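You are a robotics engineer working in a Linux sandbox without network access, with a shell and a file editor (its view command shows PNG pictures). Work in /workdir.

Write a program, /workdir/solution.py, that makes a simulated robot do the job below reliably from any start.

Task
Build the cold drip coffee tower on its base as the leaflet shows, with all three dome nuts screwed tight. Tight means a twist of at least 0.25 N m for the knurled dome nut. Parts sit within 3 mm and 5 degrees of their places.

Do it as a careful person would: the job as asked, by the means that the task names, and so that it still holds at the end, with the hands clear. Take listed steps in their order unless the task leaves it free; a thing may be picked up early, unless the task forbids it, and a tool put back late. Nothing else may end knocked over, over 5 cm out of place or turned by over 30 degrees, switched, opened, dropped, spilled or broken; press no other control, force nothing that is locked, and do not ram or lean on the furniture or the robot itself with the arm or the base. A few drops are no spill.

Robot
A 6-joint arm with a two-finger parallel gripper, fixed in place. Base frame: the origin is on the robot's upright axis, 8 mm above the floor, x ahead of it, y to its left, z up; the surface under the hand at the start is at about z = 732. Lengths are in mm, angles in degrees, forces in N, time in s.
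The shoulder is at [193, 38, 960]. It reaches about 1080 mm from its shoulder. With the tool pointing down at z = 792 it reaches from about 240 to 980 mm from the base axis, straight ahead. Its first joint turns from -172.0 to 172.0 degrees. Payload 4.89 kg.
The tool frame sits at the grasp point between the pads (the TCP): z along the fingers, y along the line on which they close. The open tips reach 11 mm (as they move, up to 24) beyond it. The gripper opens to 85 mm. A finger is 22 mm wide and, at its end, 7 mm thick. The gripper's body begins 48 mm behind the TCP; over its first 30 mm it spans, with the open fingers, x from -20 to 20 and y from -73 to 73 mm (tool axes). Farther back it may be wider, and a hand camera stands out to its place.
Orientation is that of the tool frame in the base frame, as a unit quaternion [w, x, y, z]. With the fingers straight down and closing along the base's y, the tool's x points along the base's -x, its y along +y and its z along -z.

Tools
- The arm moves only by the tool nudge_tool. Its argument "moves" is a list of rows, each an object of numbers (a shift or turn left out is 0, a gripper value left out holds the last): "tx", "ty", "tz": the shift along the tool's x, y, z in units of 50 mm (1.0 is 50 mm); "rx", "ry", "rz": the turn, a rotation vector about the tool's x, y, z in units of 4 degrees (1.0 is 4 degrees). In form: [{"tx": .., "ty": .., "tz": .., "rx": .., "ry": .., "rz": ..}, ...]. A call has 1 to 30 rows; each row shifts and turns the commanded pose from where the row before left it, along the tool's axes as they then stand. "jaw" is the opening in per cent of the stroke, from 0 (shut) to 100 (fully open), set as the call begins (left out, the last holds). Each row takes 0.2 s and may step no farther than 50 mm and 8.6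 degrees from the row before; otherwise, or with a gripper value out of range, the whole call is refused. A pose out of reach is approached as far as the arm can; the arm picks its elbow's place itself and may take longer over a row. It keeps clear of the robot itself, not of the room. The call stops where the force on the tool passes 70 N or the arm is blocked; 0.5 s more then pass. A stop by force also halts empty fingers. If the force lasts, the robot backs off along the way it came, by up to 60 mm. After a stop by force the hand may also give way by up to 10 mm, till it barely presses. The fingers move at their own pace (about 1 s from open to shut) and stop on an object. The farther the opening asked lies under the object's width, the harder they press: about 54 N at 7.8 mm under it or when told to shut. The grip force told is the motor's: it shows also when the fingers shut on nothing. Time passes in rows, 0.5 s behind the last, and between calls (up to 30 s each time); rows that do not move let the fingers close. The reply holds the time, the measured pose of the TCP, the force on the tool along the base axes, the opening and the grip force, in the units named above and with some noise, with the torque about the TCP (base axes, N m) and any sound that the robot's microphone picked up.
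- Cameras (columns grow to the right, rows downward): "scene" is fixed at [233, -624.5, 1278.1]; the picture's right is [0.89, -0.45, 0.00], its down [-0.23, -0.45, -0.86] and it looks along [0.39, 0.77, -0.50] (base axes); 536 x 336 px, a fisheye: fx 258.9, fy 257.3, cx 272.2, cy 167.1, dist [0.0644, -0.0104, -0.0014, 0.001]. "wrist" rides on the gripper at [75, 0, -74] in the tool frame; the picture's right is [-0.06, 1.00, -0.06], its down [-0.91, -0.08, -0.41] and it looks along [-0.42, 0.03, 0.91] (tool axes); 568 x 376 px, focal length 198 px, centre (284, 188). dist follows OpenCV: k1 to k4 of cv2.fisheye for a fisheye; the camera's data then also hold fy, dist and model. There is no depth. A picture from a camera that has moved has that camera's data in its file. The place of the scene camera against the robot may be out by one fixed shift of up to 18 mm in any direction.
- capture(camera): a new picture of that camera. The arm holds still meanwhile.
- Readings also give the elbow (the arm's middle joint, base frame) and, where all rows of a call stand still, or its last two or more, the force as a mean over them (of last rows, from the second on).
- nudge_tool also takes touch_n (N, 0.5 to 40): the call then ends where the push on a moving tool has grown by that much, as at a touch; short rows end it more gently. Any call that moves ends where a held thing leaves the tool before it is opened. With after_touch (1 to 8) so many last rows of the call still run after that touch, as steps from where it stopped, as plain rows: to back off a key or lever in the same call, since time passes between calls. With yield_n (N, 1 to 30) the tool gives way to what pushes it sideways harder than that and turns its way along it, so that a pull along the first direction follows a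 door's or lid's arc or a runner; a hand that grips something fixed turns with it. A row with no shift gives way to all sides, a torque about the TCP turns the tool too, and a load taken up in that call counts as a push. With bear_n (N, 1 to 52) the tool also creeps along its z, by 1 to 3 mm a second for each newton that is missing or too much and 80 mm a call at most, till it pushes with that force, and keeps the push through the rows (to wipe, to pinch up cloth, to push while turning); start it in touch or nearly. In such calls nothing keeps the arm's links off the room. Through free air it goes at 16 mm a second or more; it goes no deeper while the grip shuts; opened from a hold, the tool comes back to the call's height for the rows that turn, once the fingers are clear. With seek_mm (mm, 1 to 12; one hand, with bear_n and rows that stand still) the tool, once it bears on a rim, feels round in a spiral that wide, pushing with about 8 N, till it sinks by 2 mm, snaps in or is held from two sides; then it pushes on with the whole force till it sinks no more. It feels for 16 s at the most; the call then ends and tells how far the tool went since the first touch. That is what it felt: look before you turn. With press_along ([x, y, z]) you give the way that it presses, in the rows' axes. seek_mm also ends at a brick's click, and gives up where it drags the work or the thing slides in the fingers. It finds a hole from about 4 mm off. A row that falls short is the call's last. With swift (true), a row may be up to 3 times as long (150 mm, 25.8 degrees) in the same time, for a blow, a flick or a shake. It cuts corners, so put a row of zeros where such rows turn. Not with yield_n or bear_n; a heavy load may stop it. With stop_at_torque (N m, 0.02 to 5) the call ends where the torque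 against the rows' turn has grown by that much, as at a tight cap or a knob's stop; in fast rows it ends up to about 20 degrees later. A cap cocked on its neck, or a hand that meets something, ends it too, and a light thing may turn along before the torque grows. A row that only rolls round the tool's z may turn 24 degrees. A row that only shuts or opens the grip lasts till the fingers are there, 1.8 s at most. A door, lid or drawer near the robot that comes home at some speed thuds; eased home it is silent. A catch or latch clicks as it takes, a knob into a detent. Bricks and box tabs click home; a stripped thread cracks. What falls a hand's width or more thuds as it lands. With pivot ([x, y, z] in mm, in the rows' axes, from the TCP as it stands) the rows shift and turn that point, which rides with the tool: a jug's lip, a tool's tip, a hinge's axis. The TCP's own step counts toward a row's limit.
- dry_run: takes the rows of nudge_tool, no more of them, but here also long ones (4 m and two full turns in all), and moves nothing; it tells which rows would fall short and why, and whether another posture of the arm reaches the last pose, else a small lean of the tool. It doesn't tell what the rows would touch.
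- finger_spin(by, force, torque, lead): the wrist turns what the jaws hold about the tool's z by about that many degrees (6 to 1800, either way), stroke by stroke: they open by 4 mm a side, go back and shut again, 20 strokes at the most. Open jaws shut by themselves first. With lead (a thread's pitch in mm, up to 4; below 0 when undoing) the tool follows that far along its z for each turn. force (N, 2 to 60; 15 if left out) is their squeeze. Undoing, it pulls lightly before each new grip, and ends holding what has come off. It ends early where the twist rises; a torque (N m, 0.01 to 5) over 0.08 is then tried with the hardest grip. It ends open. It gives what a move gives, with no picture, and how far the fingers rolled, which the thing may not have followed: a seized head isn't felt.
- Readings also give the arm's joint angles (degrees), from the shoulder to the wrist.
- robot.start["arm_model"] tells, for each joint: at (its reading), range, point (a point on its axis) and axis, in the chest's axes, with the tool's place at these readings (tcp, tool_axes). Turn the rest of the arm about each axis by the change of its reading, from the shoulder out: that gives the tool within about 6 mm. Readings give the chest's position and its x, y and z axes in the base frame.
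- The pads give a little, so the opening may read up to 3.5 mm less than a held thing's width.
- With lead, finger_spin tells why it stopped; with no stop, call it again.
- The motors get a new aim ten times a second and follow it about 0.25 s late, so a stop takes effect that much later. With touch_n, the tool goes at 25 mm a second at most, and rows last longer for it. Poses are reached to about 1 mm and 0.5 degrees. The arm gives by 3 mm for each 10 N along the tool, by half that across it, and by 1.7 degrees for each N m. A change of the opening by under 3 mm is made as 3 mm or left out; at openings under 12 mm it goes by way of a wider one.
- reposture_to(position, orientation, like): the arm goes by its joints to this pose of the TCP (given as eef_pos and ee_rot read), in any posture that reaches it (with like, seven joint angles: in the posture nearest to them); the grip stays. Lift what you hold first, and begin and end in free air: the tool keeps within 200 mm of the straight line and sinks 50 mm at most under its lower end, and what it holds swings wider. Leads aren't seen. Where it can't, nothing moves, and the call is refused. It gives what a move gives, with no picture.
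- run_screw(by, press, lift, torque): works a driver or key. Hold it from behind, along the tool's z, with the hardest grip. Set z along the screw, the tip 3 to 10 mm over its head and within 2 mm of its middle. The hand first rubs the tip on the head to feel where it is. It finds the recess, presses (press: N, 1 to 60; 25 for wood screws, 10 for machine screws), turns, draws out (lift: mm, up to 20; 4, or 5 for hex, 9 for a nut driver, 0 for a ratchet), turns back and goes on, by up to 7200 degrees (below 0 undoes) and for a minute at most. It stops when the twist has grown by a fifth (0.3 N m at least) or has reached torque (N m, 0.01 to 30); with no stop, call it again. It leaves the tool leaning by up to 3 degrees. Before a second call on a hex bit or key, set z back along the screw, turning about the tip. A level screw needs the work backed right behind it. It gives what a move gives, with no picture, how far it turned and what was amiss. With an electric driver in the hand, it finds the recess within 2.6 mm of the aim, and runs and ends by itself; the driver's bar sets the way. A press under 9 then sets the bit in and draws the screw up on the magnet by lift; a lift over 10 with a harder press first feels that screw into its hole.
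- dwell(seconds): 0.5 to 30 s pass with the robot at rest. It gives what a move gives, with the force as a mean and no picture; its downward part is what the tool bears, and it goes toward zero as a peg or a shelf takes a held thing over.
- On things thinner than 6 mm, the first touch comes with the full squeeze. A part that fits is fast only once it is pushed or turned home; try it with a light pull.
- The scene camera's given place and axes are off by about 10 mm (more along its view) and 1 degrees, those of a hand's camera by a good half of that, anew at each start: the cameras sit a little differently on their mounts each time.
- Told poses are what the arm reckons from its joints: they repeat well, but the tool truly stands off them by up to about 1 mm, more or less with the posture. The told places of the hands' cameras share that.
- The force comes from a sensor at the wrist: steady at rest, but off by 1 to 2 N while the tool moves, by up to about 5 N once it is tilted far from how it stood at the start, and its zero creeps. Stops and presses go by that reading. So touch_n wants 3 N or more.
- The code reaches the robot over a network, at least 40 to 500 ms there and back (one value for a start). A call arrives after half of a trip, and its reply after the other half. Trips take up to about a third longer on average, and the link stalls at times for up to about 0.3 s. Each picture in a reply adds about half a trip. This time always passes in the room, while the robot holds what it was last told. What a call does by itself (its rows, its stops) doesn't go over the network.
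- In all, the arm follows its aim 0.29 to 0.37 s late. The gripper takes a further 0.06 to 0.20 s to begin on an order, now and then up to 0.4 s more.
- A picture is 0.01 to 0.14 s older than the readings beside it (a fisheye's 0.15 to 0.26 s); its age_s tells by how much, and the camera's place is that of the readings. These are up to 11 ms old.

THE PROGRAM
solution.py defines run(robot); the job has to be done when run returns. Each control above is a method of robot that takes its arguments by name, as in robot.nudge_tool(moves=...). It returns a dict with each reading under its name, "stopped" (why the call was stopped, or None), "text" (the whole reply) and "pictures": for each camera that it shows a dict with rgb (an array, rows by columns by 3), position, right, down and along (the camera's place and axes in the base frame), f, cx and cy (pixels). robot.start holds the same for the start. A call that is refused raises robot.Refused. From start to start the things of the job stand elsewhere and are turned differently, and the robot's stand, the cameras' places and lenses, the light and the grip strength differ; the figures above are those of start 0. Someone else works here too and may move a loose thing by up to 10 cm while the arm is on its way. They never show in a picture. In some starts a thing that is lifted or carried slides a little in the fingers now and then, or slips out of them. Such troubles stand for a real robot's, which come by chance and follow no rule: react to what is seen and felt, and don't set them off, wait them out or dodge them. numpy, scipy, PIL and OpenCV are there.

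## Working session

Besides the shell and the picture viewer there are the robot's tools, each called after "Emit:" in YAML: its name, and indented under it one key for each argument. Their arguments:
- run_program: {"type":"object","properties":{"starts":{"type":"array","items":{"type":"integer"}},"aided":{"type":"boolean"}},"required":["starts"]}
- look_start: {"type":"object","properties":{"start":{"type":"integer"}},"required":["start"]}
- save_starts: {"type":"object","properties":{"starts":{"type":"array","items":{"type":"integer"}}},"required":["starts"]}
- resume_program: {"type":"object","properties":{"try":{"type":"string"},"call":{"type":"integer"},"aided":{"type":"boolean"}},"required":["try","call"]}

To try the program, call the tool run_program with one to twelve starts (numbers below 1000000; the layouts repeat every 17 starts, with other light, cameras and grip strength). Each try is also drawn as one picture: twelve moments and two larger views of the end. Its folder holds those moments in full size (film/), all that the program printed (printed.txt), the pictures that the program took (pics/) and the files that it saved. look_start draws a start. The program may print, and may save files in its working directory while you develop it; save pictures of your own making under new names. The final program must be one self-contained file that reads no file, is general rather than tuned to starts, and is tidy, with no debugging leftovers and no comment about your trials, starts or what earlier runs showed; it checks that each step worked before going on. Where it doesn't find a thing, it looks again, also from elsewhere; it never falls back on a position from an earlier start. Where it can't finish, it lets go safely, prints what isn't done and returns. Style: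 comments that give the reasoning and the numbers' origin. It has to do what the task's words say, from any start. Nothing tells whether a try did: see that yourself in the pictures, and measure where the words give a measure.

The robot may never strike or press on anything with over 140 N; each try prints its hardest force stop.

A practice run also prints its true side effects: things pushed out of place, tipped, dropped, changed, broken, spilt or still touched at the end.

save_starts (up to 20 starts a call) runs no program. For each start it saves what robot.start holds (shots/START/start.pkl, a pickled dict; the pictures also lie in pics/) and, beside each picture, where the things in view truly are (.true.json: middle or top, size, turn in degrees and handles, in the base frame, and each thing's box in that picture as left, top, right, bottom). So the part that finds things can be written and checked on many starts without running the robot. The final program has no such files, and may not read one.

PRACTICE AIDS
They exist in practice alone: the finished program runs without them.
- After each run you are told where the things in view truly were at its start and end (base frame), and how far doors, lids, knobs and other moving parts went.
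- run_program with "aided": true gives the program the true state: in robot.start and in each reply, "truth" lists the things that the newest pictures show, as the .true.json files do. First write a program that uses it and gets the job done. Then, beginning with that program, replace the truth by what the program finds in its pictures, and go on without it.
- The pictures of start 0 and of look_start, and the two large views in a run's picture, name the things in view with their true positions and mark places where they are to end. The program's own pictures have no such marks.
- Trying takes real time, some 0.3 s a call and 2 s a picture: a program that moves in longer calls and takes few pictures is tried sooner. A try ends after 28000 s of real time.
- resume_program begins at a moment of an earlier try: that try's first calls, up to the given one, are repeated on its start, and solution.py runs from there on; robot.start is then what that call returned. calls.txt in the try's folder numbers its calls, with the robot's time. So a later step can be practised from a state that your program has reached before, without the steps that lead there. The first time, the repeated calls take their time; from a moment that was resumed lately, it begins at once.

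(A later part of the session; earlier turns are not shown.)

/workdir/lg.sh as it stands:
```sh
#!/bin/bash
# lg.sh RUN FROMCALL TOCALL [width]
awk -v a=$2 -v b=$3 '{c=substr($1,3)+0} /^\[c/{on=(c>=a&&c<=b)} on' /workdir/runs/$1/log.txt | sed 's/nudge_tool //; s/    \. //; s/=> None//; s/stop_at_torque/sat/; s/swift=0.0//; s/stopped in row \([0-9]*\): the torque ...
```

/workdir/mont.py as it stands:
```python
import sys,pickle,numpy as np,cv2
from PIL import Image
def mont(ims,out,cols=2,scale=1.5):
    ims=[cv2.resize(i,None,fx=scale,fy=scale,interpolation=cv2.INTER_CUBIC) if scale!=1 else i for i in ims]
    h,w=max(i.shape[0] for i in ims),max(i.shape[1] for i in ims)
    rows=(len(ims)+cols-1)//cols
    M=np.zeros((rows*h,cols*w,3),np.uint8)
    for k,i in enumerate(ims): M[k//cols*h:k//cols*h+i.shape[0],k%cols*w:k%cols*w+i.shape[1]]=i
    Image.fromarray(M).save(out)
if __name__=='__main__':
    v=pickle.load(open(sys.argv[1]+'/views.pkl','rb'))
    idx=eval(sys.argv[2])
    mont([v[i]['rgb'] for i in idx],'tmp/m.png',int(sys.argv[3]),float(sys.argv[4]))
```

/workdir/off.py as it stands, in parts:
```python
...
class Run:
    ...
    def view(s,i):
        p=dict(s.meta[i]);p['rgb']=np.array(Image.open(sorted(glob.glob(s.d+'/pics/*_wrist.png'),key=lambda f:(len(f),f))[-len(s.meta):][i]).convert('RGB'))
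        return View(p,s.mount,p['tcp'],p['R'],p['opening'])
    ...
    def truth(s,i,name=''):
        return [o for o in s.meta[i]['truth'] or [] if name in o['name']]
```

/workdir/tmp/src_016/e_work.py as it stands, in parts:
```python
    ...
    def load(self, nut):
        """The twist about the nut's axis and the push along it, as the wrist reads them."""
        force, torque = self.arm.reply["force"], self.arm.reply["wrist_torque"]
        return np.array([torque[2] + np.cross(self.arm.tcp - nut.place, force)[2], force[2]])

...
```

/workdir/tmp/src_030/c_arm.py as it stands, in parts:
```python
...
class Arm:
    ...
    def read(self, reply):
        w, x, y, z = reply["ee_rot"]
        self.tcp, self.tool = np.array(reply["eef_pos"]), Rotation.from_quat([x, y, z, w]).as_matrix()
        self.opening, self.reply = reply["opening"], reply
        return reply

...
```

```bash
cd /workdir && ./lg.sh 031_start37 175 226 230 | grep -v "^\[c\(18[4-9]\|19\|20\|21[0-4]\)"; echo; ./lg.sh 031_start52 96 180 200
```

```text
[c175 p63 t405] recheck_base => True base@[ 797.03 -351.03 737.59] lean0.0 yaw41.70 err[ 0. -0. 0.6] tilt0 m0.65
[c175 p63 t405] seen? drip spreader@[ 796.72 -352.06 868.71] lean0.1 err[-0.3 -0.1 -0.3] tilt0 m0.63
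[c175 p63 t405] on_tower => drip spreader@[ 796.72 -352.06 868.71] lean0.1 err[-0.3 -0.1 -0.3] tilt0 rel [ -0.88 -0.53 133.5 ] off [ 0.15 -0.72 -0.49]
[c175 p63 t405] add_part 
[c175 p63 t405] MARK add_part 175 built 5
[c175 p63 t405] plan => (14.38 grip(h-37 t0 w21.6) -28.30) 
[c175 p63 t405] plan => (14.39 grip(h-30 t0 w21.6) -28.30) 
[c175 p63 t405] plan => (14.41 grip(h-35 t0 w21.6) -28.30) 
[c176 p63 t410] moves=2 jaw=44.19 -> [795.9 -351.3 942.6] F [0.3 -0.6 0.4] T [0.08 0.05 -0.02] o 37.6 0.1 
[c177 p63 t415] moves=21 -> [582.4 -327.9 840.4] F [0.8 -0.2 0.9] T [0.0 0.11 0.0] o 37.6 0.1 
[c179 p64 t419] moves=13 -> [582.4 -327.7 840.5] F [0.0 -0.3 0.2] T [0.03 0.02 0.0] o 37.6 0.0 
[c180 p65 t419] seen? pillar@[ 583.64 -327.31 736.62] lean0.0 err[ 0.6 -0.3 -0.4] tilt0 m0.92
[c180 p65 t419] locate => pillar@[ 583.64 -327.31 736.62] lean0.0 err[ 0.6 -0.3 -0.4] tilt0 
[c181 p65 t421] moves=3 -> [583.5 -327.9 826.1] F [0.3 -0.7 0.7] T [0.08 0.08 -0.01] o 37.6 0.1 
[c182 p65 t424] moves=9 touch_n=5.0 -> [583.7 -328.3 791.9] F [0.7 0.1 0.6] T [-0.01 0.14 -0.02] o 37.6 0.1 TOUCH 9
[c182 p65 t424] !! take Setback: something is in the way of the pillar
[c182 p65 t424] !! add_part Setback: something is in the way of the pillar
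[c183 p65 t427] moves=8 -> [583.7 -328.2 851.8] F [0.3 -0.1 0.6] T [0.01 0.07 -0.03] o 37.6 0.0 
[c183 p65 t427] back_off 
[c216 p81 t497] moves=11 -> [796.6 -350.8 1027.4] F [0.6 -0.7 0.3] T [0.1 0.09 -0.01] o 37.6 0.1 
[c217 p82 t497] recheck_base => True base@[ 796.83 -351.31 737.3 ] lean0.0 yaw41.51 err[-0.2 -0.3 0.3] tilt0 m0.63
[c217 p82 t497] survey (1) => (17) 
 base base@[ 796.83 -351.31 737.3 ] lean0.0 yaw41.51 err[-0.2 -0.3 0.3] tilt0 k0.982 mount [ 4.88 -4.5 15.01 -0.31 0.05 -0.65]
[c217 p82 t497] find_parts 
 pillar@[ 583.64 -327.31 736.62] lean0.0 err[ 0.6 -0.3 -0.4] tilt0
 shelf@[1023.99 -170.13 737.33] lean0.0 yaw4.00 err[-0.3 0.1 0.3] tilt0
 pillar@[ 637.99 -264.13 737.33] lean0.0 err[-0. -0.1 0.3] tilt0
 pillar@[ 669.99 -346.13 737.33] lean0.0 err[-0. -1.1 0.3] tilt0
 lid@[ 467.99 -306.13 737.33] lean0.0 err[-0. 0.9 0.3] tilt0
 dome nut@[ 523.99 -270.13 737.33] lean0.0 err[-0. -0.1 0.3] tilt0
 dome nut@[ 939.99 -305.13 737.33] lean0.0 err[-0. -0.1 0.3] tilt0
 dome nut@[ 599.99 -158.13 737.33] lean0.0 err[-1. -0.1 0.3] tilt0
 water vessel@[ 544.99 -430.13 737.33] lean0.0 err[ 18. -64.1 0.3] tilt0
[c217 p82 t497] MARK add_part 217 built 5
[c217 p82 t497] plan => (14.33 grip(h-37 t0 w21.6) -28.49) 
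[c217 p82 t497] plan => (14.33 grip(h-30 t0 w21.6) -28.49) 
[c217 p82 t497] plan => (14.35 grip(h-35 t0 w21.6) -28.49) 
[c218 p82 t508] moves=2 jaw=44.19 -> [796.6 -350.8 1027.4] F [0.7 -0.6 0.1] T [0.08 0.11 0.0] o 37.6 0.0 
[c219 p82 t513] moves=19 -> [584.2 -328.0 839.9] F [0.6 -0.7 0.4] T [0.09 0.1 0.0] o 37.6 0.0 
[c221 p83 t518] moves=13 -> [584.3 -327.8 840.0] F [0.0 -0.6 0.6] T [0.08 0.03 -0.01] o 37.6 0.0 
[c222 p84 t518] seen? pillar@[ 583.47 -327.21 736.36] lean0.0 err[ 0.5 -0.2 -0.6] tilt0 m0.92
[c222 p84 t518] locate => pillar@[ 583.47 -327.21 736.36] lean0.0 err[ 0.5 -0.2 -0.6] tilt0 
[c223 p84 t520] moves=3 -> [583.8 -327.8 825.9] F [0.3 -0.3 0.3] T [0.02 0.06 0.01] o 37.6 0.3 
[c224 p84 t523] moves=9 touch_n=5.0 -> [584.1 -327.7 791.2] F [0.0 0.0 1.0] T [-0.01 0.01 0.02] o 37.6 0.0 TOUCH 9
[c224 p84 t523] !! take Setback: something is in the way of the pillar
[c224 p84 t523] !! add_part Setback: something is in the way of the pillar
[c225 p84 t525] moves=8 -> [584.1 -328.0 851.6] F [-0.2 -0.7 -0.1] T [0.09 -0.02 -0.01] o 37.6 0.0 
[c225 p84 t525] back_off 
[c226 p84 t531] moves=23 -> [238.0 -421.8 1038.6] F [0.7 -0.7 0.5] T [0.1 0.12 0.0] o 37.6 0.1 

[c96 p38 t237] recheck_base => True base@[ 829.33 -117.47 742.5 ] lean0.0 yaw46.73 err[ 0.3 -0.5 0.5] tilt0 m0.56
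[c96 p38 t237] seen? shelf@[ 829.69 -117.25 844.57] lean0.0 yaw46.77 err[ 0.3 -0.5 0.6] tilt0 m0.68
[c96 p38 t237] on_tower => shelf@[ 829.69 -117.25 844.57] lean0.0 yaw46.77 err[ 0.3 -0.5 0.6] tilt0 rel [ 0.48 -0.09 105.73] off [0.38 0.28 0.03]
[c96 p38 t237] add_part 
[c96 p38 t237] MARK add_part 96 built 2
[c96 p38 t237] plan => (12.78 grip(h-16 t0 w42.5) -13.27) 
[c97 p38 t240] moves=2 jaw=68.71 -> [828.9 -116.9 931.8] F [0.2 -0.1 -0.1] T [0.02 0.04 -0.01] o 58.5 0.1 
[c98 p38 t247] moves=26 -> [654.2 -118.4 839.6] F [0.1 -0.3 0.6] T [0.05 0.01 0.01] o 58.5 0.0 
[c100 p39 t251] moves=13 -> [653.3 -119.3 839.4] F [0.0 0.1 0.3] T [-0.01 0.01 0.01] o 58.5 0.2 
[c101 p40 t251] seen? coffee cylinder@[ 652.85 -120.03 742.3 ] lean0.0 err[ 0.8 -0. 0.3] tilt0 m0.68
[c101 p40 t251] locate => coffee cylinder@[ 652.85 -120.03 742.3 ] lean0.0 err[ 0.8 -0. 0.3] tilt0 
[c102 p40 t253] moves=3 -> [652.8 -119.8 823.7] F [0.6 0.4 0.3] T [-0.04 0.09 0.02] o 58.5 0.0 
[c103 p40 t255] moves=6 touch_n=5.0 -> [653.0 -120.0 803.1] F [0.5 -0.2 0.3] T [0.04 0.07 0.02] o 58.5 0.2 
[c104 p41 t255] seen? coffee cylinder@[ 652.97 -119.96 741.97] lean0.0 err[ 1. 0. -0.] tilt0 m0.98
[c104 p41 t255] locate => coffee cylinder@[ 652.97 -119.96 741.97] lean0.0 err[ 1. 0. -0.] tilt0 
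[c105 p41 t258] moves=2 jaw=0.0 -> [653.0 -120.0 803.4] F [0.6 0.0 0.6] T [0.02 0.09 0.02] o 42.5 44.3 
[c107 p42 t261] moves=8 -> [653.1 -119.9 833.6] F [0.7 0.1 -1.1] T [0.0 0.09 -0.01] o 42.5 44.9 
[c108 p43 t261] check_hold coffee cylinder@[ 652.79 -119.58 772.5 ] lean0.1 err[-0.2 0.4 0.5] tilt0 m0.66 intool [ 0.4 0.2 61.1]
[c108 p43 t261] take => True grip(h-16 t0 w42.5)
[c108 p43 t261] MARK put 108 built 2
[c109 p43 t266] moves=17 -> [829.5 -117.1 1025.8] F [0.1 -0.5 -0.6] T [0.07 0.01 -0.01] o 42.5 44.7 
[c110 p44 t266] check_hold coffee cylinder@[ 829.05 -116.78 964.7 ] lean0.2 err[0. 0.2 0.7] tilt0 m0.59 intool [ 0.4 0.2 61.1]
[c110 p44 t266] recheck_base => True base@[ 829.28 -117. 742.41] lean0.1 yaw45.79 err[ 0.3 -0. 0.4] tilt0 m0.61
[c111 p44 t269] moves=6 -> [830.0 -117.5 927.1] F [0.6 -0.2 -0.3] T [0.02 0.08 0.02] o 42.5 44.0 
[c112 p45 t269] check_hold coffee cylinder@[ 830.36 -117.67 866.07] lean0.3 err[0.4 0.3 1.1] tilt0 m0.69 intool [ 0. 0.1 61. ]
[c112 p45 t269] recheck_base => True base@[ 829.52 -117.52 742.42] lean0.1 yaw46.51 err[ 0.5 -0.5 0.4] tilt0 m0.74
[c113 p45 t272] moves=3 -> [829.1 -117.8 921.1] F [0.9 -0.3 -0.1] T [0.04 0.12 0.03] o 42.5 44.0 
[c114 p45 t274] moves=9 touch_n=5.0 -> [829.2 -117.6 912.0] F [0.2 -0.5 0.1] T [0.08 0.03 0.02] o 42.5 44.5 
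[c115 p45 t277] moves=7 touch_n=5.0 -> [829.4 -117.8 888.7] F [0.4 -0.2 -0.3] T [0.04 0.06 0.04] o 42.5 44.4 
[c116 p45 t280] moves=11 touch_n=5.0 -> [829.5 -117.6 884.7] F [0.4 -0.4 0.9] T [0.09 0.04 0.02] o 42.5 44.7 TOUCH 9
[c116 p45 t280] lower => 0.16 
[c116 p45 t280] put => True 
[c117 p45 t282] moves=2 jaw=60.52 -> [829.5 -117.6 884.7] F [0.0 -0.1 0.4] T [0.03 0.0 0.02] o 51.1 0.0 
[c118 p45 t284] moves=5 -> [829.1 -116.7 908.6] F [0.3 0.3 -0.7] T [-0.05 0.03 -0.01] o 51.1 0.0 
[c119 p45 t288] moves=16 -> [829.2 -117.3 933.9] F [0.4 -0.2 -0.2] T [0.06 0.04 -0.01] o 51.1 0.1 
[c121 p46 t292] moves=13 -> [829.3 -117.4 933.4] F [0.4 -0.1 -0.2] T [0.04 0.04 -0.01] o 51.1 0.0 
[c122 p47 t292] recheck_base => True base@[ 829.3 -117.4 742.55] lean0.0 yaw46.85 err[ 0.3 -0.4 0.5] tilt0 m0.73
[c122 p47 t292] seen? coffee cylinder@[ 829.25 -117.53 823.31] lean0.1 err[0.2 0.5 0.3] tilt0 m0.80
[c122 p47 t292] on_tower => coffee cylinder@[ 829.25 -117.53 823.31] lean0.1 err[0.2 0.5 0.3] tilt0 rel [-0.14 -0.09 83.67] off [-0.4 -0.45 -0.32]
[c122 p47 t292] add_part 
[c122 p47 t292] MARK add_part 122 built 3
[c122 p47 t292] plan => (12.98 grip(h-6 t0 w6.8) -13.15) 
[c123 p47 t295] moves=2 jaw=26.74 -> [829.6 -117.3 933.3] F [0.4 -0.4 -0.3] T [0.06 0.04 -0.02] o 23.0 0.0 
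[c124 p47 t301] moves=22 -> [550.7 -234.6 858.0] F [0.2 -0.4 0.6] T [0.07 0.02 0.01] o 23.0 0.0 
[c126 p48 t305] moves=13 -> [550.8 -234.6 858.2] F [-0.1 -0.3 0.8] T [0.04 -0.03 0.03] o 23.0 0.0 
[c127 p49 t305] seen? ceramic filter@[ 550.22 -234.21 742.17] lean0.0 err[ 0.2 -0.2 0.2] tilt0 m0.90
[c127 p49 t305] locate => ceramic filter@[ 550.22 -234.21 742.17] lean0.0 err[ 0.2 -0.2 0.2] tilt0 
[c128 p49 t307] moves=3 -> [549.7 -234.0 846.3] F [0.6 0.1 0.6] T [-0.03 0.06 0.02] o 23.0 0.1 
[c129 p49 t310] moves=7 touch_n=5.0 -> [550.7 -234.1 820.7] F [0.2 -0.1 0.7] T [0.03 0.03 0.03] o 23.0 0.1 
[c130 p50 t310] seen? ceramic filter@[ 550.31 -234.19 742.13] lean0.0 err[ 0.3 -0.2 0.1] tilt0 m1.22
[c130 p50 t310] locate => ceramic filter@[ 550.31 -234.19 742.13] lean0.0 err[ 0.3 -0.2 0.1] tilt0 
[c131 p50 t312] moves=2 jaw=0.0 -> [550.6 -234.0 820.6] F [0.3 -0.3 0.8] T [0.04 0.04 0.03] o 6.6 44.7 
[c133 p51 t316] moves=8 -> [550.4 -234.0 850.6] F [0.1 -0.1 -0.5] T [0.01 0.0 -0.01] o 6.6 44.6 
[c134 p52 t316] check_hold ceramic filter@[ 550.08 -234.13 772.17] lean0.0 err[ 0.1 -0.1 0.2] tilt0 m0.82 intool [ 0.2 -0. 78.4]
[c134 p52 t316] take => True grip(h-6 t0 w6.8)
[c134 p52 t316] MARK put 134 built 3
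[c135 p52 t322] moves=21 -> [828.1 -117.2 1043.4] F [-0.3 -0.7 -0.5] T [0.09 -0.04 0.0] o 6.6 44.8 
[c136 p53 t322] check_hold ceramic filter@[ 828.24 -117.36 964.97] lean0.4 err[ 0.2 -0.4 1. ] tilt0 m0.62 intool [ 0.2 -0. 78.4]
[c136 p53 t322] recheck_base => True base@[ 829.37 -117.19 742.41] lean0.0 yaw46.15 err[ 0.4 -0.2 0.4] tilt0 m0.62
[c137 p53 t324] moves=5 -> [829.2 -117.4 966.6] F [-0.1 -0.4 0.1] T [0.06 -0.02 0.01] o 6.6 44.4 
[c138 p54 t324] check_hold ceramic filter@[ 829.19 -117.54 888.17] lean0.2 err[ 0.2 -0.5 1.2] tilt0 m0.72 intool [ 0.2 -0. 78.4]
[c138 p54 t324] recheck_base => True base@[ 829.58 -117.53 742.36] lean0.0 yaw46.80 err[ 0.6 -0.5 0.4] tilt0 m0.66
[c139 p54 t327] moves=3 -> [829.7 -117.3 960.3] F [0.3 -0.5 0.8] T [0.07 0.06 0.01] o 6.6 45.1 
[c140 p54 t329] moves=9 touch_n=5.0 -> [829.5 -117.5 954.5] F [0.8 -0.2 0.8] T [0.01 0.05 0.03] o 6.6 44.5 TOUCH 9
[c140 p54 t329] lower => 49.74 
[c141 p54 t331] moves=4 -> [829.8 -117.5 964.8] F [0.2 -0.2 -1.3] T [0.01 0.02 -0.01] o 6.6 44.7 
[c142 p55 t331] check_hold ceramic filter@[ 829.79 -117.64 886.37] lean0.2 err[ 0.8 -0.6 1.4] tilt0 m0.76 intool [ 0.2 -0. 78.4]
[c142 p55 t331] recheck_base => True base@[ 829.36 -117.44 742.49] lean0.0 yaw46.41 err[ 0.4 -0.4 0.5] tilt0 m0.68
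[c143 p55 t334] moves=3 -> [830.0 -117.6 959.5] F [0.1 -0.1 -0.2] T [0.02 0.02 0.01] o 6.6 45.0 
[c144 p55 t336] moves=9 touch_n=5.0 -> [829.8 -117.4 954.4] F [0.2 -0.2 0.5] T [0.03 0.0 0.02] o 6.6 44.9 TOUCH 9
[c144 p55 t336] lower => 49.50 
[c145 p55 t338] moves=4 -> [829.9 -117.2 964.1] F [0.3 -0.3 -1.0] T [0.03 0.04 -0.01] o 6.6 44.6 
[c146 p56 t338] check_hold ceramic filter@[ 829.89 -117.34 885.67] lean0.2 err[-0.1 -0.3 0.7] tilt0 m0.69 intool [ 0.2 -0. 78.4]
[c146 p56 t338] recheck_base => True base@[ 829.41 -117.49 742.42] lean0.0 yaw46.46 err[ 0.4 -0.5 0.4] tilt0 m0.66
[c147 p56 t340] moves=3 -> [831.1 -117.7 959.8] F [-0.2 -0.4 -0.6] T [0.03 -0.01 0.03] o 6.6 45.0 
[c148 p56 t343] moves=9 touch_n=5.0 -> [831.0 -118.0 954.3] F [0.1 -0.6 1.0] T [0.09 -0.01 0.01] o 6.6 45.4 TOUCH 9
[c148 p56 t343] lower => 49.47 
[c149 p56 t345] moves=4 -> [831.1 -118.1 964.3] F [0.2 0.0 -0.9] T [-0.01 0.03 -0.02] o 6.6 44.1 
[c150 p57 t345] check_hold ceramic filter@[ 830.45 -118.33 885.87] lean0.3 err[ 0.4 -0.3 0.9] tilt0 m0.77 intool [ 0.2 -0. 78.4]
[c150 p57 t345] recheck_base => True base@[ 829.42 -117.52 742.31] lean0.0 yaw46.62 err[ 0.4 -0.5 0.3] tilt0 m0.69
[c151 p57 t348] moves=3 -> [830.4 -116.4 960.2] F [0.2 0.0 0.0] T [-0.01 0.01 -0.01] o 6.6 44.1 
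[c152 p57 t350] moves=9 touch_n=5.0 -> [830.4 -116.7 954.0] F [0.3 -0.3 1.2] T [0.04 0.02 0.03] o 6.6 44.6 TOUCH 9
[c152 p57 t350] lower => 49.29 
[c153 p57 t352] moves=4 -> [830.2 -116.8 963.8] F [0.1 -0.5 -1.2] T [0.07 0.01 -0.01] o 6.6 45.3 
[c154 p58 t352] check_hold ceramic filter@[ 830.34 -116.96 885.37] lean0.4 err[0.3 0. 0.4] tilt0 m0.76 intool [ 0.2 -0. 78.4]
[c154 p58 t352] recheck_base => True base@[ 829.23 -117.35 742.55] lean0.1 yaw46.42 err[ 0.2 -0.3 0.6] tilt0 m0.65
[c155 p58 t354] moves=3 -> [829.1 -115.9 960.3] F [1.4 -1.0 -0.2] T [0.01 -0.03 0.01] o 6.6 45.1 
[c156 p58 t357] moves=9 touch_n=5.0 -> [829.5 -116.3 954.2] F [-0.3 -0.1 4.2] T [0.04 0.06 0.02] o 6.6 44.6 
[c157 p58 t359] moves=13 touch_n=5.0 -> [829.3 -116.4 952.3] F [0.3 -0.6 0.0] T [0.07 0.05 0.0] o 6.6 45.0 TOUCH 3
[c157 p58 t359] lower => 47.34 
[c158 p58 t361] moves=4 -> [829.3 -116.2 962.9] F [0.2 -0.5 -1.1] T [0.06 0.02 0.01] o 6.6 44.8 
[c159 p59 t361] check_hold ceramic filter@[ 828.65 -116.43 884.47] lean0.3 err[-0.4 -0.4 1.5] tilt0 m0.80 intool [ 0.2 -0. 78.4]
[c159 p59 t361] recheck_base => True base@[ 829.3 -117.72 742.4 ] lean0.0 yaw46.89 err[ 0.3 -0.7 0.4] tilt0 m0.63
[c160 p59 t363] moves=3 -> [828.6 -117.5 960.3] F [0.3 -0.3 -0.8] T [0.06 0.03 0.03] o 6.6 44.4 
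[c161 p59 t365] moves=3 -> [828.4 -117.9 960.1] F [1.9 -0.2 -0.2] T [-0.07 -0.11 0.02] o 6.6 45.1 
[c162 p59 t366] moves=3 -> [828.7 -117.8 959.9] F [1.2 0.3 -0.3] T [-0.01 -0.16 0.01] o 6.6 44.9 
[c163 p59 t369] moves=9 touch_n=5.0 -> [828.1 -117.6 951.4] F [1.0 0.1 0.0] T [0.05 -0.01 0.03] o 6.6 44.5 
[c164 p59 t371] moves=12 touch_n=5.0 -> [828.3 -117.7 951.1] F [0.8 0.2 0.9] T [0.02 0.02 0.02] o 6.6 44.8 TOUCH 3
[c164 p59 t371] lower => 46.29 
[c165 p59 t373] moves=4 -> [828.1 -117.9 960.9] F [0.8 0.0 -1.4] T [0.03 -0.09 -0.01] o 6.6 44.8 
[c166 p60 t373] check_hold ceramic filter@[ 828.66 -118.21 882.46] lean0.6 err[ 0.7 -0.2 0.5] tilt0 m0.83 intool [-0.6 0.3 78.4]
[c166 p60 t373] recheck_base => True base@[ 829.48 -117.51 742.44] lean0.0 yaw46.51 err[ 0.5 -0.5 0.4] tilt0 m0.60
[c167 p60 t375] moves=3 -> [829.0 -118.6 959.9] F [1.3 0.4 -0.1] T [0.07 -0.09 0.01] o 6.6 44.7 
[c168 p60 t376] moves=3 -> [829.4 -118.5 959.8] F [1.3 0.3 -0.2] T [0.08 -0.15 0.0] o 6.6 44.9 
[c169 p60 t379] moves=9 touch_n=5.0 -> [828.7 -118.6 951.9] F [1.0 0.5 0.3] T [0.04 -0.12 0.03] o 6.6 45.0 
[c170 p60 t381] moves=12 touch_n=5.0 -> [828.9 -118.5 951.1] F [0.7 0.3 0.7] T [0.04 -0.07 0.03] o 6.6 44.6 TOUCH 3
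[c170 p60 t381] lower => 46.24 
[c171 p60 t383] moves=4 -> [829.0 -118.4 961.3] F [0.5 0.0 -1.0] T [0.03 0.01 0.01] o 6.6 44.7 
[c172 p61 t383] check_hold ceramic filter@[ 828.35 -118.26 882.87] lean0.3 err[ 0.4 -0.3 0.9] tilt0 m0.79 intool [-0.6 0.3 78.4]
[c172 p61 t383] recheck_base => True base@[ 829.81 -117.84 742.34] lean0.0 yaw47.03 err[ 0.8 -0.8 0.3] tilt0 m0.68
[c173 p61 t385] moves=3 -> [830.1 -118.7 959.9] F [-0.6 1.3 -0.5] T [0.15 0.05 0.02] o 6.6 44.6 
[c174 p61 t387] moves=3 -> [830.1 -119.2 959.2] F [-0.1 1.4 -0.3] T [0.17 0.06 0.02] o 6.6 45.1 
[c175 p61 t388] moves=3 -> [830.9 -119.5 960.2] F [-1.4 1.9 -0.8] T [0.18 0.08 0.01] o 6.6 44.3 
[c176 p61 t391] moves=9 touch_n=5.0 -> [830.7 -119.6 951.5] F [-0.2 1.3 0.0] T [0.17 0.06 0.0] o 6.6 44.6 
[c177 p61 t393] moves=12 touch_n=5.0 -> [830.8 -119.5 951.0] F [0.2 1.3 0.6] T [0.1 0.08 0.02] o 6.6 44.3 TOUCH 3
[c177 p61 t393] lower => 46.24 
[c178 p61 t394] moves=4 -> [830.9 -119.5 960.8] F [-0.2 1.2 -1.3] T [0.1 0.04 -0.02] o 6.6 44.6 
[c178 p61 t394] !! put Setback: the ceramic filter does not go in
[c178 p61 t394] !! add_part Setback: the ceramic filter does not go in
[c179 p61 t401] moves=19 -> [550.5 -234.3 845.1] F [0.6 -0.3 0.1] T [0.05 0.08 0.02] o 6.2 44.7 
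[c180 p62 t401] check_hold ceramic filter@[ 575.48 -234.66 760.89] lean24.9 err[11.5 -0.7 -6.1] tilt38 m0.42 intool [-25.5 0.3 84.1]
```

```bash
cd /workdir && cat > t32.py <<'E'
from off import *
r=Run('031_start52')
for i in list(range(52,66))+list(range(81,108)):
    s=''
    for o in r.truth(i):
        if o['name'] in('ceramic filter','coffee cylinder','tower base'):
            s+=' | %s %s z%s t%s'%(o['name'][:8],o.get('centre'),o.get('foot_top_z'),o.get('tilt'))
    print(i,r.meta[i]['call'],r.meta[i]['tcp'],s)
print(r.truth(54,'filter'),r.truth(54,'cylinder'))
ims=[r.view(i).rgb for i in (54,58,59,60,61,62)]
mont(ims,'tmp/m.png',3,1)
E
python3 t32.py
```

```text
52 134 [ 550.4 -234.   850.6]  | coffee c [829.0, -118.0, 850.0] z[823.0, 877.0] t0 | ceramic  [550.0, -234.0, 807.0] z[772.0, 843.0] t0
53 136 [ 828.1 -117.2 1043.4]  | coffee c [829.0, -118.0, 850.0] z[823.0, 877.0] t0 | ceramic  [828.0, -117.0, 1000.0] z[964.0, 1036.0] t0 | tower ba [829.0, -117.0, 840.0] z[742.0, 938.0] t0
54 138 [ 829.2 -117.4  966.6]  | coffee c [829.0, -118.0, 850.0] z[823.0, 877.0] t0 | ceramic  [829.0, -117.0, 923.0] z[887.0, 959.0] t0 | tower ba [829.0, -117.0, 840.0] z[742.0, 938.0] t0
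55 142 [ 829.8 -117.5  964.8]  | coffee c [829.0, -118.0, 860.0] z[833.0, 887.0] t0 | ceramic  [829.0, -117.0, 921.0] z[885.0, 957.0] t0 | tower ba [829.0, -117.0, 840.0] z[742.0, 938.0] t0
56 146 [ 829.9 -117.2  964.1]  | coffee c [829.0, -118.0, 859.0] z[832.0, 887.0] t0 | ceramic  [830.0, -117.0, 921.0] z[885.0, 956.0] t0 | tower ba [829.0, -117.0, 840.0] z[742.0, 938.0] t0
57 150 [ 831.1 -118.1  964.3]  | coffee c [829.0, -118.0, 860.0] z[833.0, 887.0] t0 | ceramic  [830.0, -118.0, 921.0] z[885.0, 957.0] t0 | tower ba [829.0, -117.0, 840.0] z[742.0, 938.0] t0
58 154 [ 830.2 -116.8  963.8]  | coffee c [829.0, -117.0, 860.0] z[833.0, 887.0] t0 | ceramic  [830.0, -117.0, 921.0] z[885.0, 956.0] t0 | tower ba [829.0, -117.0, 840.0] z[742.0, 938.0] t0
59 159 [ 829.3 -116.2  962.9]  | coffee c [828.0, -116.0, 861.0] z[834.0, 888.0] t0 | ceramic  [829.0, -116.0, 919.0] z[883.0, 955.0] t0 | tower ba [829.0, -117.0, 840.0] z[742.0, 938.0] t0
60 166 [ 828.1 -117.9  960.9]  | coffee c [828.0, -118.0, 860.0] z[833.0, 887.0] t0 | ceramic  [828.0, -118.0, 918.0] z[882.0, 954.0] t0 | tower ba [829.0, -117.0, 840.0] z[742.0, 938.0] t0
61 172 [ 829.  -118.4  961.3]  | coffee c [828.0, -118.0, 860.0] z[833.0, 887.0] t0 | ceramic  [828.0, -118.0, 918.0] z[882.0, 954.0] t0 | tower ba [829.0, -117.0, 840.0] z[742.0, 938.0] t0
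62 180 [ 550.5 -234.3  845.1]  | coffee c [640.0, -221.0, 850.0] z[823.0, 877.0] t0 | ceramic  [564.0, -234.0, 807.0] z[767.0, 846.0] t38 | tower ba [640.0, -222.0, 840.0] z[742.0, 938.0] t0
63 185 [ 550.1 -233.3  858.4]  | coffee c [661.0, -238.0, 850.0] z[823.0, 877.0] t0 | ceramic  [514.0, -249.0, 752.0] z[721.0, 783.0] t102 | tower ba [660.0, -238.0, 840.0] z[742.0, 938.0] t0
64 187 [ 544.9 -235.7  856.7]  | coffee c [661.0, -238.0, 850.0] z[823.0, 877.0] t0 | ceramic  [514.0, -249.0, 752.0] z[721.0, 783.0] t102 | tower ba [660.0, -238.0, 840.0] z[742.0, 938.0] t0
65 190 [ 439.3 -326.7 1040.3]  | coffee c [661.0, -238.0, 850.0] z[823.0, 877.0] t0 | ceramic  [514.0, -249.0, 752.0] z[721.0, 783.0] t102
81 222 [ 829.9 -118.2 1032.2]  | coffee c [661.0, -238.0, 850.0] z[823.0, 877.0] t0 | ceramic  [514.0, -249.0, 752.0] z[721.0, 783.0] t102 | tower ba [660.0, -238.0, 840.0] z[742.0, 938.0] t0
82 225 [ 513.7 -248.8  820.6]  | coffee c [661.0, -238.0, 850.0] z[823.0, 877.0] t0 | ceramic  [514.0, -249.0, 752.0] z[721.0, 783.0] t102 | tower ba [660.0, -238.0, 840.0] z[742.0, 938.0] t0
83 227 [ 508.3 -245.9  820.7]  | coffee c [661.0, -238.0, 850.0] z[823.0, 877.0] t0 | ceramic  [514.0, -249.0, 752.0] z[721.0, 783.0] t102 | tower ba [660.0, -238.0, 840.0] z[742.0, 938.0] t0
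84 230 [ 514.4 -249.6  880.6]  | coffee c [661.0, -238.0, 850.0] z[823.0, 877.0] t0 | ceramic  [514.0, -249.0, 752.0] z[721.0, 783.0] t102 | tower ba [660.0, -238.0, 840.0] z[742.0, 938.0] t0
85 232 [ 497.1 -248.2  814.4]  | coffee c [661.0, -238.0, 850.0] z[823.0, 877.0] t0 | ceramic  [514.0, -249.0, 752.0] z[721.0, 783.0] t102
86 235 [ 514.9 -249.5  773.3]  | coffee c [661.0, -238.0, 850.0] z[823.0, 877.0] t0 | ceramic  [514.0, -249.0, 752.0] z[721.0, 783.0] t102 | tower ba [660.0, -238.0, 840.0] z[742.0, 938.0] t0
87 237 [ 514.9 -249.4  773.3]  | coffee c [661.0, -238.0, 850.0] z[823.0, 877.0] t0 | ceramic  [514.0, -249.0, 752.0] z[721.0, 783.0] t102 | tower ba [660.0, -238.0, 840.0] z[742.0, 938.0] t0
88 239 [ 514.9 -249.2  803.2]  | coffee c [661.0, -238.0, 850.0] z[823.0, 877.0] t0 | ceramic  [514.0, -249.0, 782.0] z[751.0, 813.0] t102 | tower ba [660.0, -238.0, 840.0] z[742.0, 938.0] t0
89 241 [ 524.2 -267.1  797.1]  | coffee c [661.0, -238.0, 850.0] z[823.0, 877.0] t0 | ceramic  [514.0, -249.0, 802.0] z[766.0, 838.0] t0
90 247 [ 514.6 -249.7  858.1]  | coffee c [661.0, -238.0, 850.0] z[823.0, 877.0] t0 | ceramic  [516.0, -251.0, 777.0] z[742.0, 813.0] t0 | tower ba [660.0, -238.0, 840.0] z[742.0, 938.0] t0
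91 249 [ 510.3 -253.9  857. ]  | coffee c [661.0, -238.0, 850.0] z[823.0, 877.0] t0 | ceramic  [516.0, -251.0, 777.0] z[742.0, 813.0] t0 | tower ba [660.0, -238.0, 840.0] z[742.0, 938.0] t0
92 252 [ 515.8 -251.3  857.1]  | coffee c [661.0, -238.0, 850.0] z[823.0, 877.0] t0 | ceramic  [516.0, -251.0, 777.0] z[742.0, 813.0] t0 | tower ba [660.0, -238.0, 840.0] z[742.0, 938.0] t0
93 254 [ 512.7 -248.6  857.8]  | coffee c [661.0, -238.0, 850.0] z[823.0, 877.0] t0 | ceramic  [516.0, -251.0, 777.0] z[742.0, 813.0] t0 | tower ba [660.0, -238.0, 840.0] z[742.0, 938.0] t0
94 257 [ 513.4 -249.4  822.2]  | coffee c [661.0, -238.0, 850.0] z[823.0, 877.0] t0 | ceramic  [516.0, -251.0, 777.0] z[742.0, 813.0] t0 | tower ba [660.0, -238.0, 840.0] z[742.0, 938.0] t0
95 259 [ 513.5 -249.5  822.3]  | coffee c [661.0, -238.0, 850.0] z[823.0, 877.0] t0 | ceramic  [516.0, -251.0, 777.0] z[742.0, 813.0] t0 | tower ba [660.0, -238.0, 840.0] z[742.0, 938.0] t0
96 261 [ 513.7 -249.4  852.2]  | coffee c [661.0, -238.0, 850.0] z[823.0, 877.0] t0 | ceramic  [516.0, -251.0, 807.0] z[771.0, 843.0] t0 | tower ba [660.0, -238.0, 840.0] z[742.0, 938.0] t0
97 263 [ 657.7 -236.2 1043.8]  | coffee c [661.0, -238.0, 850.0] z[823.0, 877.0] t0 | ceramic  [660.0, -238.0, 999.0] z[963.0, 1035.0] t0 | tower ba [660.0, -238.0, 840.0] z[742.0, 938.0] t0
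98 265 [ 657.3 -237.3  967.7]  | coffee c [661.0, -238.0, 850.0] z[823.0, 877.0] t0 | ceramic  [660.0, -239.0, 923.0] z[887.0, 959.0] t0 | tower ba [660.0, -238.0, 840.0] z[742.0, 938.0] t0
99 269 [ 657.9 -237.5  965.5]  | coffee c [661.0, -238.0, 859.0] z[832.0, 886.0] t0 | ceramic  [661.0, -239.0, 921.0] z[885.0, 957.0] t0 | tower ba [660.0, -238.0, 840.0] z[742.0, 938.0] t0
100 273 [ 657.9 -236.7  965.6]  | coffee c [661.0, -237.0, 859.0] z[832.0, 886.0] t0 | ceramic  [661.0, -238.0, 921.0] z[885.0, 957.0] t0 | tower ba [660.0, -238.0, 840.0] z[742.0, 938.0] t0
101 277 [ 659.  -236.8  966.3]  | coffee c [661.0, -237.0, 860.0] z[833.0, 887.0] t0 | ceramic  [661.0, -238.0, 921.0] z[885.0, 957.0] t0 | tower ba [660.0, -238.0, 840.0] z[742.0, 938.0] t0
102 282 [ 658.6 -236.2  966.1]  | coffee c [661.0, -236.0, 860.0] z[833.0, 887.0] t0 | ceramic  [661.0, -237.0, 921.0] z[885.0, 957.0] t1 | tower ba [660.0, -238.0, 840.0] z[742.0, 938.0] t0
103 286 [ 657.6 -236.3  966.1]  | coffee c [660.0, -237.0, 860.0] z[833.0, 887.0] t0 | ceramic  [660.0, -237.0, 921.0] z[885.0, 957.0] t1 | tower ba [660.0, -238.0, 840.0] z[742.0, 938.0] t0
104 290 [ 657.  -236.6  965.7]  | coffee c [659.0, -237.0, 860.0] z[832.0, 887.0] t0 | ceramic  [659.0, -238.0, 921.0] z[885.0, 957.0] t1 | tower ba [660.0, -238.0, 840.0] z[742.0, 938.0] t0
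105 294 [ 657.9 -238.5  965.7]  | coffee c [660.0, -239.0, 860.0] z[833.0, 887.0] t0 | ceramic  [660.0, -239.0, 921.0] z[885.0, 957.0] t1 | tower ba [660.0, -238.0, 840.0] z[742.0, 938.0] t0
106 299 [ 514.  -250.2  851.4]  | coffee c [517.0, -251.0, 769.0] z[742.0, 796.0] t0 | ceramic  [516.0, -252.0, 806.0] z[771.0, 842.0] t0 | tower ba [660.0, -238.0, 840.0] z[742.0, 938.0] t0
107 305 [ 516.  -250.8  858.6]  | coffee c [521.0, -254.0, 769.0] z[742.0, 796.0] t0 | ceramic  [519.0, -253.0, 781.0] z[744.0, 819.0] t5 | tower ba [660.0, -238.0, 840.0] z[742.0, 938.0] t0
[{'name': 'ceramic filter', 'centre': [829.0, -117.0, 923.0], 'size': [35.0, 35.0, 72.0], 'yaw': 1.0, 'tilt': 0, 'foot_top_z': [887.0, 959.0]}] [{'name': 'coffee cylinder', 'centre': [829.0, -118.0, 850.0], 'size': [51.0, 51.0, 54.0], 'yaw': -108.0, 'tilt': 0, 'foot_top_z': [823.0, 877.0]}]
```

View /workdir/tmp/m.png

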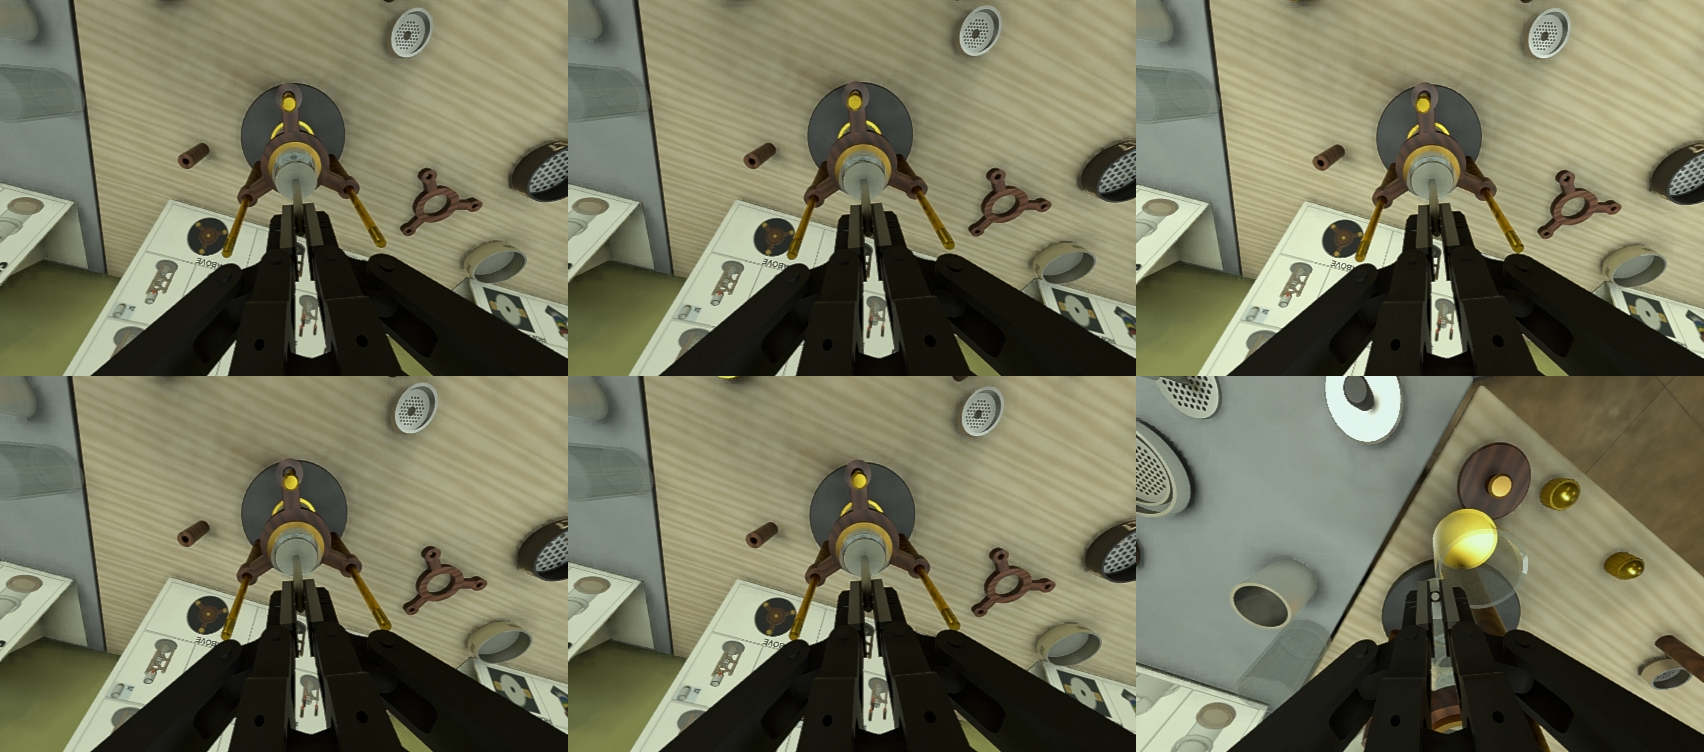

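```bash
cd /workdir && cat > t33.py <<'E'
import glob,re,pickle,sys
for d in sorted(glob.glob('runs/02[0-9]_*')+glob.glob('runs/03*')):
    try: L=open(d+'/log.txt').read().split('\n')
    except: continue
    sz={}
    for p in pickle.load(open(d+'/meta.pkl','rb'))[:22]:
        for o in p['truth'] or []:
            if o['name'] in('ceramic filter','coffee cylinder','tower base') and 'size' in o: sz.setdefault(o['name'],o['size'])
    on=False;out=[]
    for l in L:
        if 'MARK put' in l: on=l.endswith('built 3')
        if on and 'touch_n' in l:
            m=re.search(r'-> \[(.*?)\] F \[(.*?)\]',l)
            out.append('%s:%s%s'%(m[1].split(',')[2].strip(),m[2].split(',')[2].strip(),'T' if 'stopped' in l else ''))
        if on and '] lower' in l: out.append('L'+l.split('=>')[1].strip())
        if on and '] put' in l: on=False
    print(d[5:],[sz.get(k) for k in ('ceramic filter','coffee cylinder','tower base')],' '.join(out[:10]))
E
python3 t33.py | sed 's/\.0,/,/g; s/\.0\]/]/g; s/, /,/g' | cut -c1-190 | tail -62
```

```text
020_start30 [[36,36,74],[53,53,56],[160,160,204]] 
021_start30 [[36,36,74],[53,53,56],[160,160,204]] 
022_start19 [[37,37,76],[55,55,58],[165,165,210]] 964.5:3.9 918.4:5.1 912.5:0.2T L-0.29
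022_start22 [[37,37,76],[54,54,57],[164,164,209]] 970.0:0.9 923.8:0.8 920.1:-0.4T L0.04
022_start28 [[37,37,76],[54,54,57],[163,163,208]] 965.5:0.7T L51.73 965.1:2.5 928.2:-1.1T L14.02 925.2:-0.6T L10.86 925.1:0.1T L10.78 924.2:-1.2T
022_start30 [[36,36,74],[53,53,56],[160,160,204]] 958.2:0.8 914.0:0.9 910.0:0.5T L-0.14
023_start20 [[35,35,73],[52,52,55],[158,158,200]] 950.6:2.2 907.6:2.3 902.3:1.1T L-0.49
023_start21 [[37,37,75],[54,54,57],[163,163,207]] 953.9:2.4 909.1:3.2 903.7:2.0T L-0.39
023_start23 [[36,36,74],[53,53,56],[161,161,205]] 960.9:0.5 916.8:1.1 912.8:0.7T L-0.08
023_start24 [[33,33,69],[49,49,52],[149,149,189]] 949.3:4.8 913.9:-1.0T L11.68 910.1:0.3T L14.09 905.0:8.5 902.3:1.0T L6.59 903.5:10.2 902.5:2.4T
023_start26 [[39,39,79],[57,57,60],[172,172,219]] 972.8:1.8 924.9:1.9 920.6:1.2T L0.19
023_start27 [[34,34,71],[51,51,54],[153,153,194]] 948.6:3.3 908.2:4.1 901.3:0.5T L-0.29
023_start28 [[37,37,76],[54,54,57],[163,163,208]] 965.5:4.7 920.1:6.4 913.8:0.7T L0.09
023_start29 [[33,33,68],[49,49,52],[148,148,188]] 940.8:3.8 900.6:3.3 895.1:1.1T L-0.09
023_start31 [[35,35,72],[52,52,55],[157,157,199]] 947.4:0.8 904.3:0.8 900.1:0.9T L0.12
023_start32 [[39,39,80],[57,57,61],[173,173,220]] 972.6:0.9T L55.18 972.5:3.3 970.4:-1.0T L52.92 970.2:0.9 968.8:0.6T L51.46 970.4:-1.1 967.8:-1.2T
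023_start33 [[36,36,75],[53,53,56],[161,161,205]] 950.7:0.1 906.0:-0.4 901.6:0.9T L-0.61
023_start34 [[36,36,73],[52,52,55],[158,158,201]] 946.3:1.5 901.1:0.8 897.3:0.5T L-0.68
024_start29 [[33,33,68],[49,49,52],[148,148,188]] 
025_start33 [[36,36,75],[53,53,56],[161,161,205]] 
026_start29 [[33,33,68],[49,49,52],[148,148,188]] 
026_start32 [[39,39,80],[57,57,61],[173,173,220]] 
027_start24 [[33,33,69],[49,49,52],[149,149,189]] 
027_start26 [[39,39,79],[57,57,60],[172,172,219]] 
027_start27 [[34,34,71],[51,51,54],[153,153,194]] 
027_start30 [[36,36,74],[53,53,56],[160,160,204]] 
028_start20 [[35,35,73],[52,52,55],[158,158,200]] 950.6:2.1 908.3:1.9 902.8:2.0T L-0.29
028_start21 [[37,37,75],[54,54,57],[163,163,207]] 956.1:3.2 911.0:3.1 906.1:1.5T L-0.24
028_start27 [[34,34,71],[51,51,54],[153,153,194]] 948.5:3.6 906.2:4.5 901.2:0.7T L0.03
028_start28 [[37,37,76],[54,54,57],[163,163,208]] 965.9:1.2T L51.49 965.7:2.6 932.4:-1.0T L18.00 928.6:-0.5T L14.15 923.7:6.2 914.2:13.9 L-0.34
028_start29 [[33,33,68],[49,49,52],[148,148,188]] 941.0:3.2 900.0:3.1 894.9:0.6T L-0.19
028_start30 [[36,36,74],[53,53,56],[160,160,204]] 958.6:1.2 914.4:1.3 909.6:1.1T L-0.19
028_start32 [[39,39,80],[57,57,61],[173,173,220]] 971.4:0.3T L54.79 971.5:3.6 969.5:-0.6T L52.96 968.6:-0.1 967.9:-0.6T L51.48 969.0:-1.0 967.7:0.8T
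028_start33 [[36,36,75],[53,53,56],[161,161,205]] 951.6:0.6 906.1:0.1 902.1:0.5T L-0.36
029_start21 [[37,37,75],[54,54,57],[163,163,207]] 953.3:3.2 909.0:2.3 903.8:1.5T L0.15
029_start29 [[33,33,68],[49,49,52],[148,148,188]] 940.2:3.2 899.4:4.2 894.2:1.5T L-0.57
029_start33 [[36,36,75],[53,53,56],[161,161,205]] 951.4:-0.3 907.3:0.4 902.3:0.8T L-0.11
029_start36 [[37,37,76],[55,55,58],[165,165,210]] 965.8:4.1 919.6:4.9 914.2:0.7T L0.21Traceback (most recent call last):
  File "/workdir/t33.py", line 6, in <module>
    for p in pickle.load(open(d+'/meta.pkl','rb'))[:22]:
                         ~~~~^^^^^^^^^^^^^^^^^^^^
FileNotFoundError: [Errno 2] No such file or directory: 'runs/029_start37/meta.pkl'
```

```bash
cd /workdir && sed -i "s|    sz={}|    sz={}\n    if not __import__('os').path.exists(d+'/meta.pkl'): continue|; s|out\[:10\]|out[:22]|; s|\[sz.get(k) for k in ('ceramic filter','coffee cylinder','tower base')\]|sz.get('tower base',[0])[0]|" t33.py && python3 t33.py | grep "^02[89]\|^03\|023_start\(32\|24\)" | cut -c1-260
```

```text
023_start24 149.0 949.3:4.8 913.9:-1.0T L11.68 910.1:0.3T L14.09 905.0:8.5 902.3:1.0T L6.59 903.5:10.2 902.5:2.4T L8.28 902.4:7.1 902.4:3.2T L8.04
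023_start32 173.0 972.6:0.9T L55.18 972.5:3.3 970.4:-1.0T L52.92 970.2:0.9 968.8:0.6T L51.46 970.4:-1.1 967.8:-1.2T L50.51 970.4:-1.1 967.5:-0.5T L50.15 967.0:-0.3T L49.81 927.1:8.2 917.6:17.1 L0.34
028_start20 158.0 950.6:2.1 908.3:1.9 902.8:2.0T L-0.29
028_start21 163.0 956.1:3.2 911.0:3.1 906.1:1.5T L-0.24
028_start27 153.0 948.5:3.6 906.2:4.5 901.2:0.7T L0.03
028_start28 163.0 965.9:1.2T L51.49 965.7:2.6 932.4:-1.0T L18.00 928.6:-0.5T L14.15 923.7:6.2 914.2:13.9 L-0.34
028_start29 148.0 941.0:3.2 900.0:3.1 894.9:0.6T L-0.19
028_start30 160.0 958.6:1.2 914.4:1.3 909.6:1.1T L-0.19
028_start32 173.0 971.4:0.3T L54.79 971.5:3.6 969.5:-0.6T L52.96 968.6:-0.1 967.9:-0.6T L51.48 969.0:-1.0 967.7:0.8T L51.25 968.8:-1.0 966.8:-1.2T L50.35 969.4:-0.7 966.4:0.4T L49.77 965.6:-1.0T L49.02 926.9:8.2 916.7:15.9 L0.12
028_start33 161.0 951.6:0.6 906.1:0.1 902.1:0.5T L-0.36
029_start21 163.0 953.3:3.2 909.0:2.3 903.8:1.5T L0.15
029_start29 148.0 940.2:3.2 899.4:4.2 894.2:1.5T L-0.57
029_start33 161.0 951.4:-0.3 907.3:0.4 902.3:0.8T L-0.11
029_start36 165.0 965.8:4.1 919.6:4.9 914.2:0.7T L0.21
029_start38 163.0 955.1:2.3 910.1:2.8 905.4:1.4T L-0.01
029_start39 164.0 970.2:1.2 924.2:0.6 920.1:1.3T L0.04
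029_start40 161.0 960.8:1.1 916.0:0.7 911.9:1.2T L0.11
029_start41 149.0 947.3:2.2 906.1:2.5 901.8:0.3T L-0.09
029_start42 166.0 966.4:3.7 920.1:4.5 914.3:1.1T L-0.08
029_start43 172.0 976.0:4.0 927.3:5.0 921.9:0.2T L-0.06
031_start37 158.0 948.9:1.4 905.9:1.9 901.4:0.9T L-0.49
031_start39 164.0 969.5:0.5 923.9:0.9 919.6:1.1T L-0.13
031_start44 153.0 949.7:4.8 906.6:5.6 901.7:1.2T L-0.12
031_start45 163.0 960.4:1.1 914.6:0.3 910.9:0.6T L0.25
031_start46 148.0 940.5:0.4 900.5:0.7 896.7:0.8T L0.48
031_start47 160.0 957.8:0.1 913.4:-0.2 910.0:0.2T L0.39
031_start48 157.0 947.5:2.2 904.6:2.8 899.4:1.3T L0.01
031_start49 173.0 969.6:1.2 921.2:0.6 916.8:0.9T L0.13
031_start50 161.0 951.4:2.4 906.5:3.9 901.2:0.5T L0.28
031_start51 158.0 944.7:0.3 900.7:-0.3 897.2:0.4T L0.15
031_start52 155.0 954.5:0.8T L49.74 954.4:0.5T L49.50 954.3:1.0T L49.47 954.0:1.2T L49.29 954.2:4.2 952.3:0.0T L47.34 951.4:0.0 951.1:0.9T L46.29 951.9:0.3 951.1:0.7T L46.24 951.5:0.0 951.0:0.6T L46.24 841.1:-0.2T L12.08
031_start53 165.0 965.1:2.7 917.8:2.0 914.1:1.0T L0.03
```

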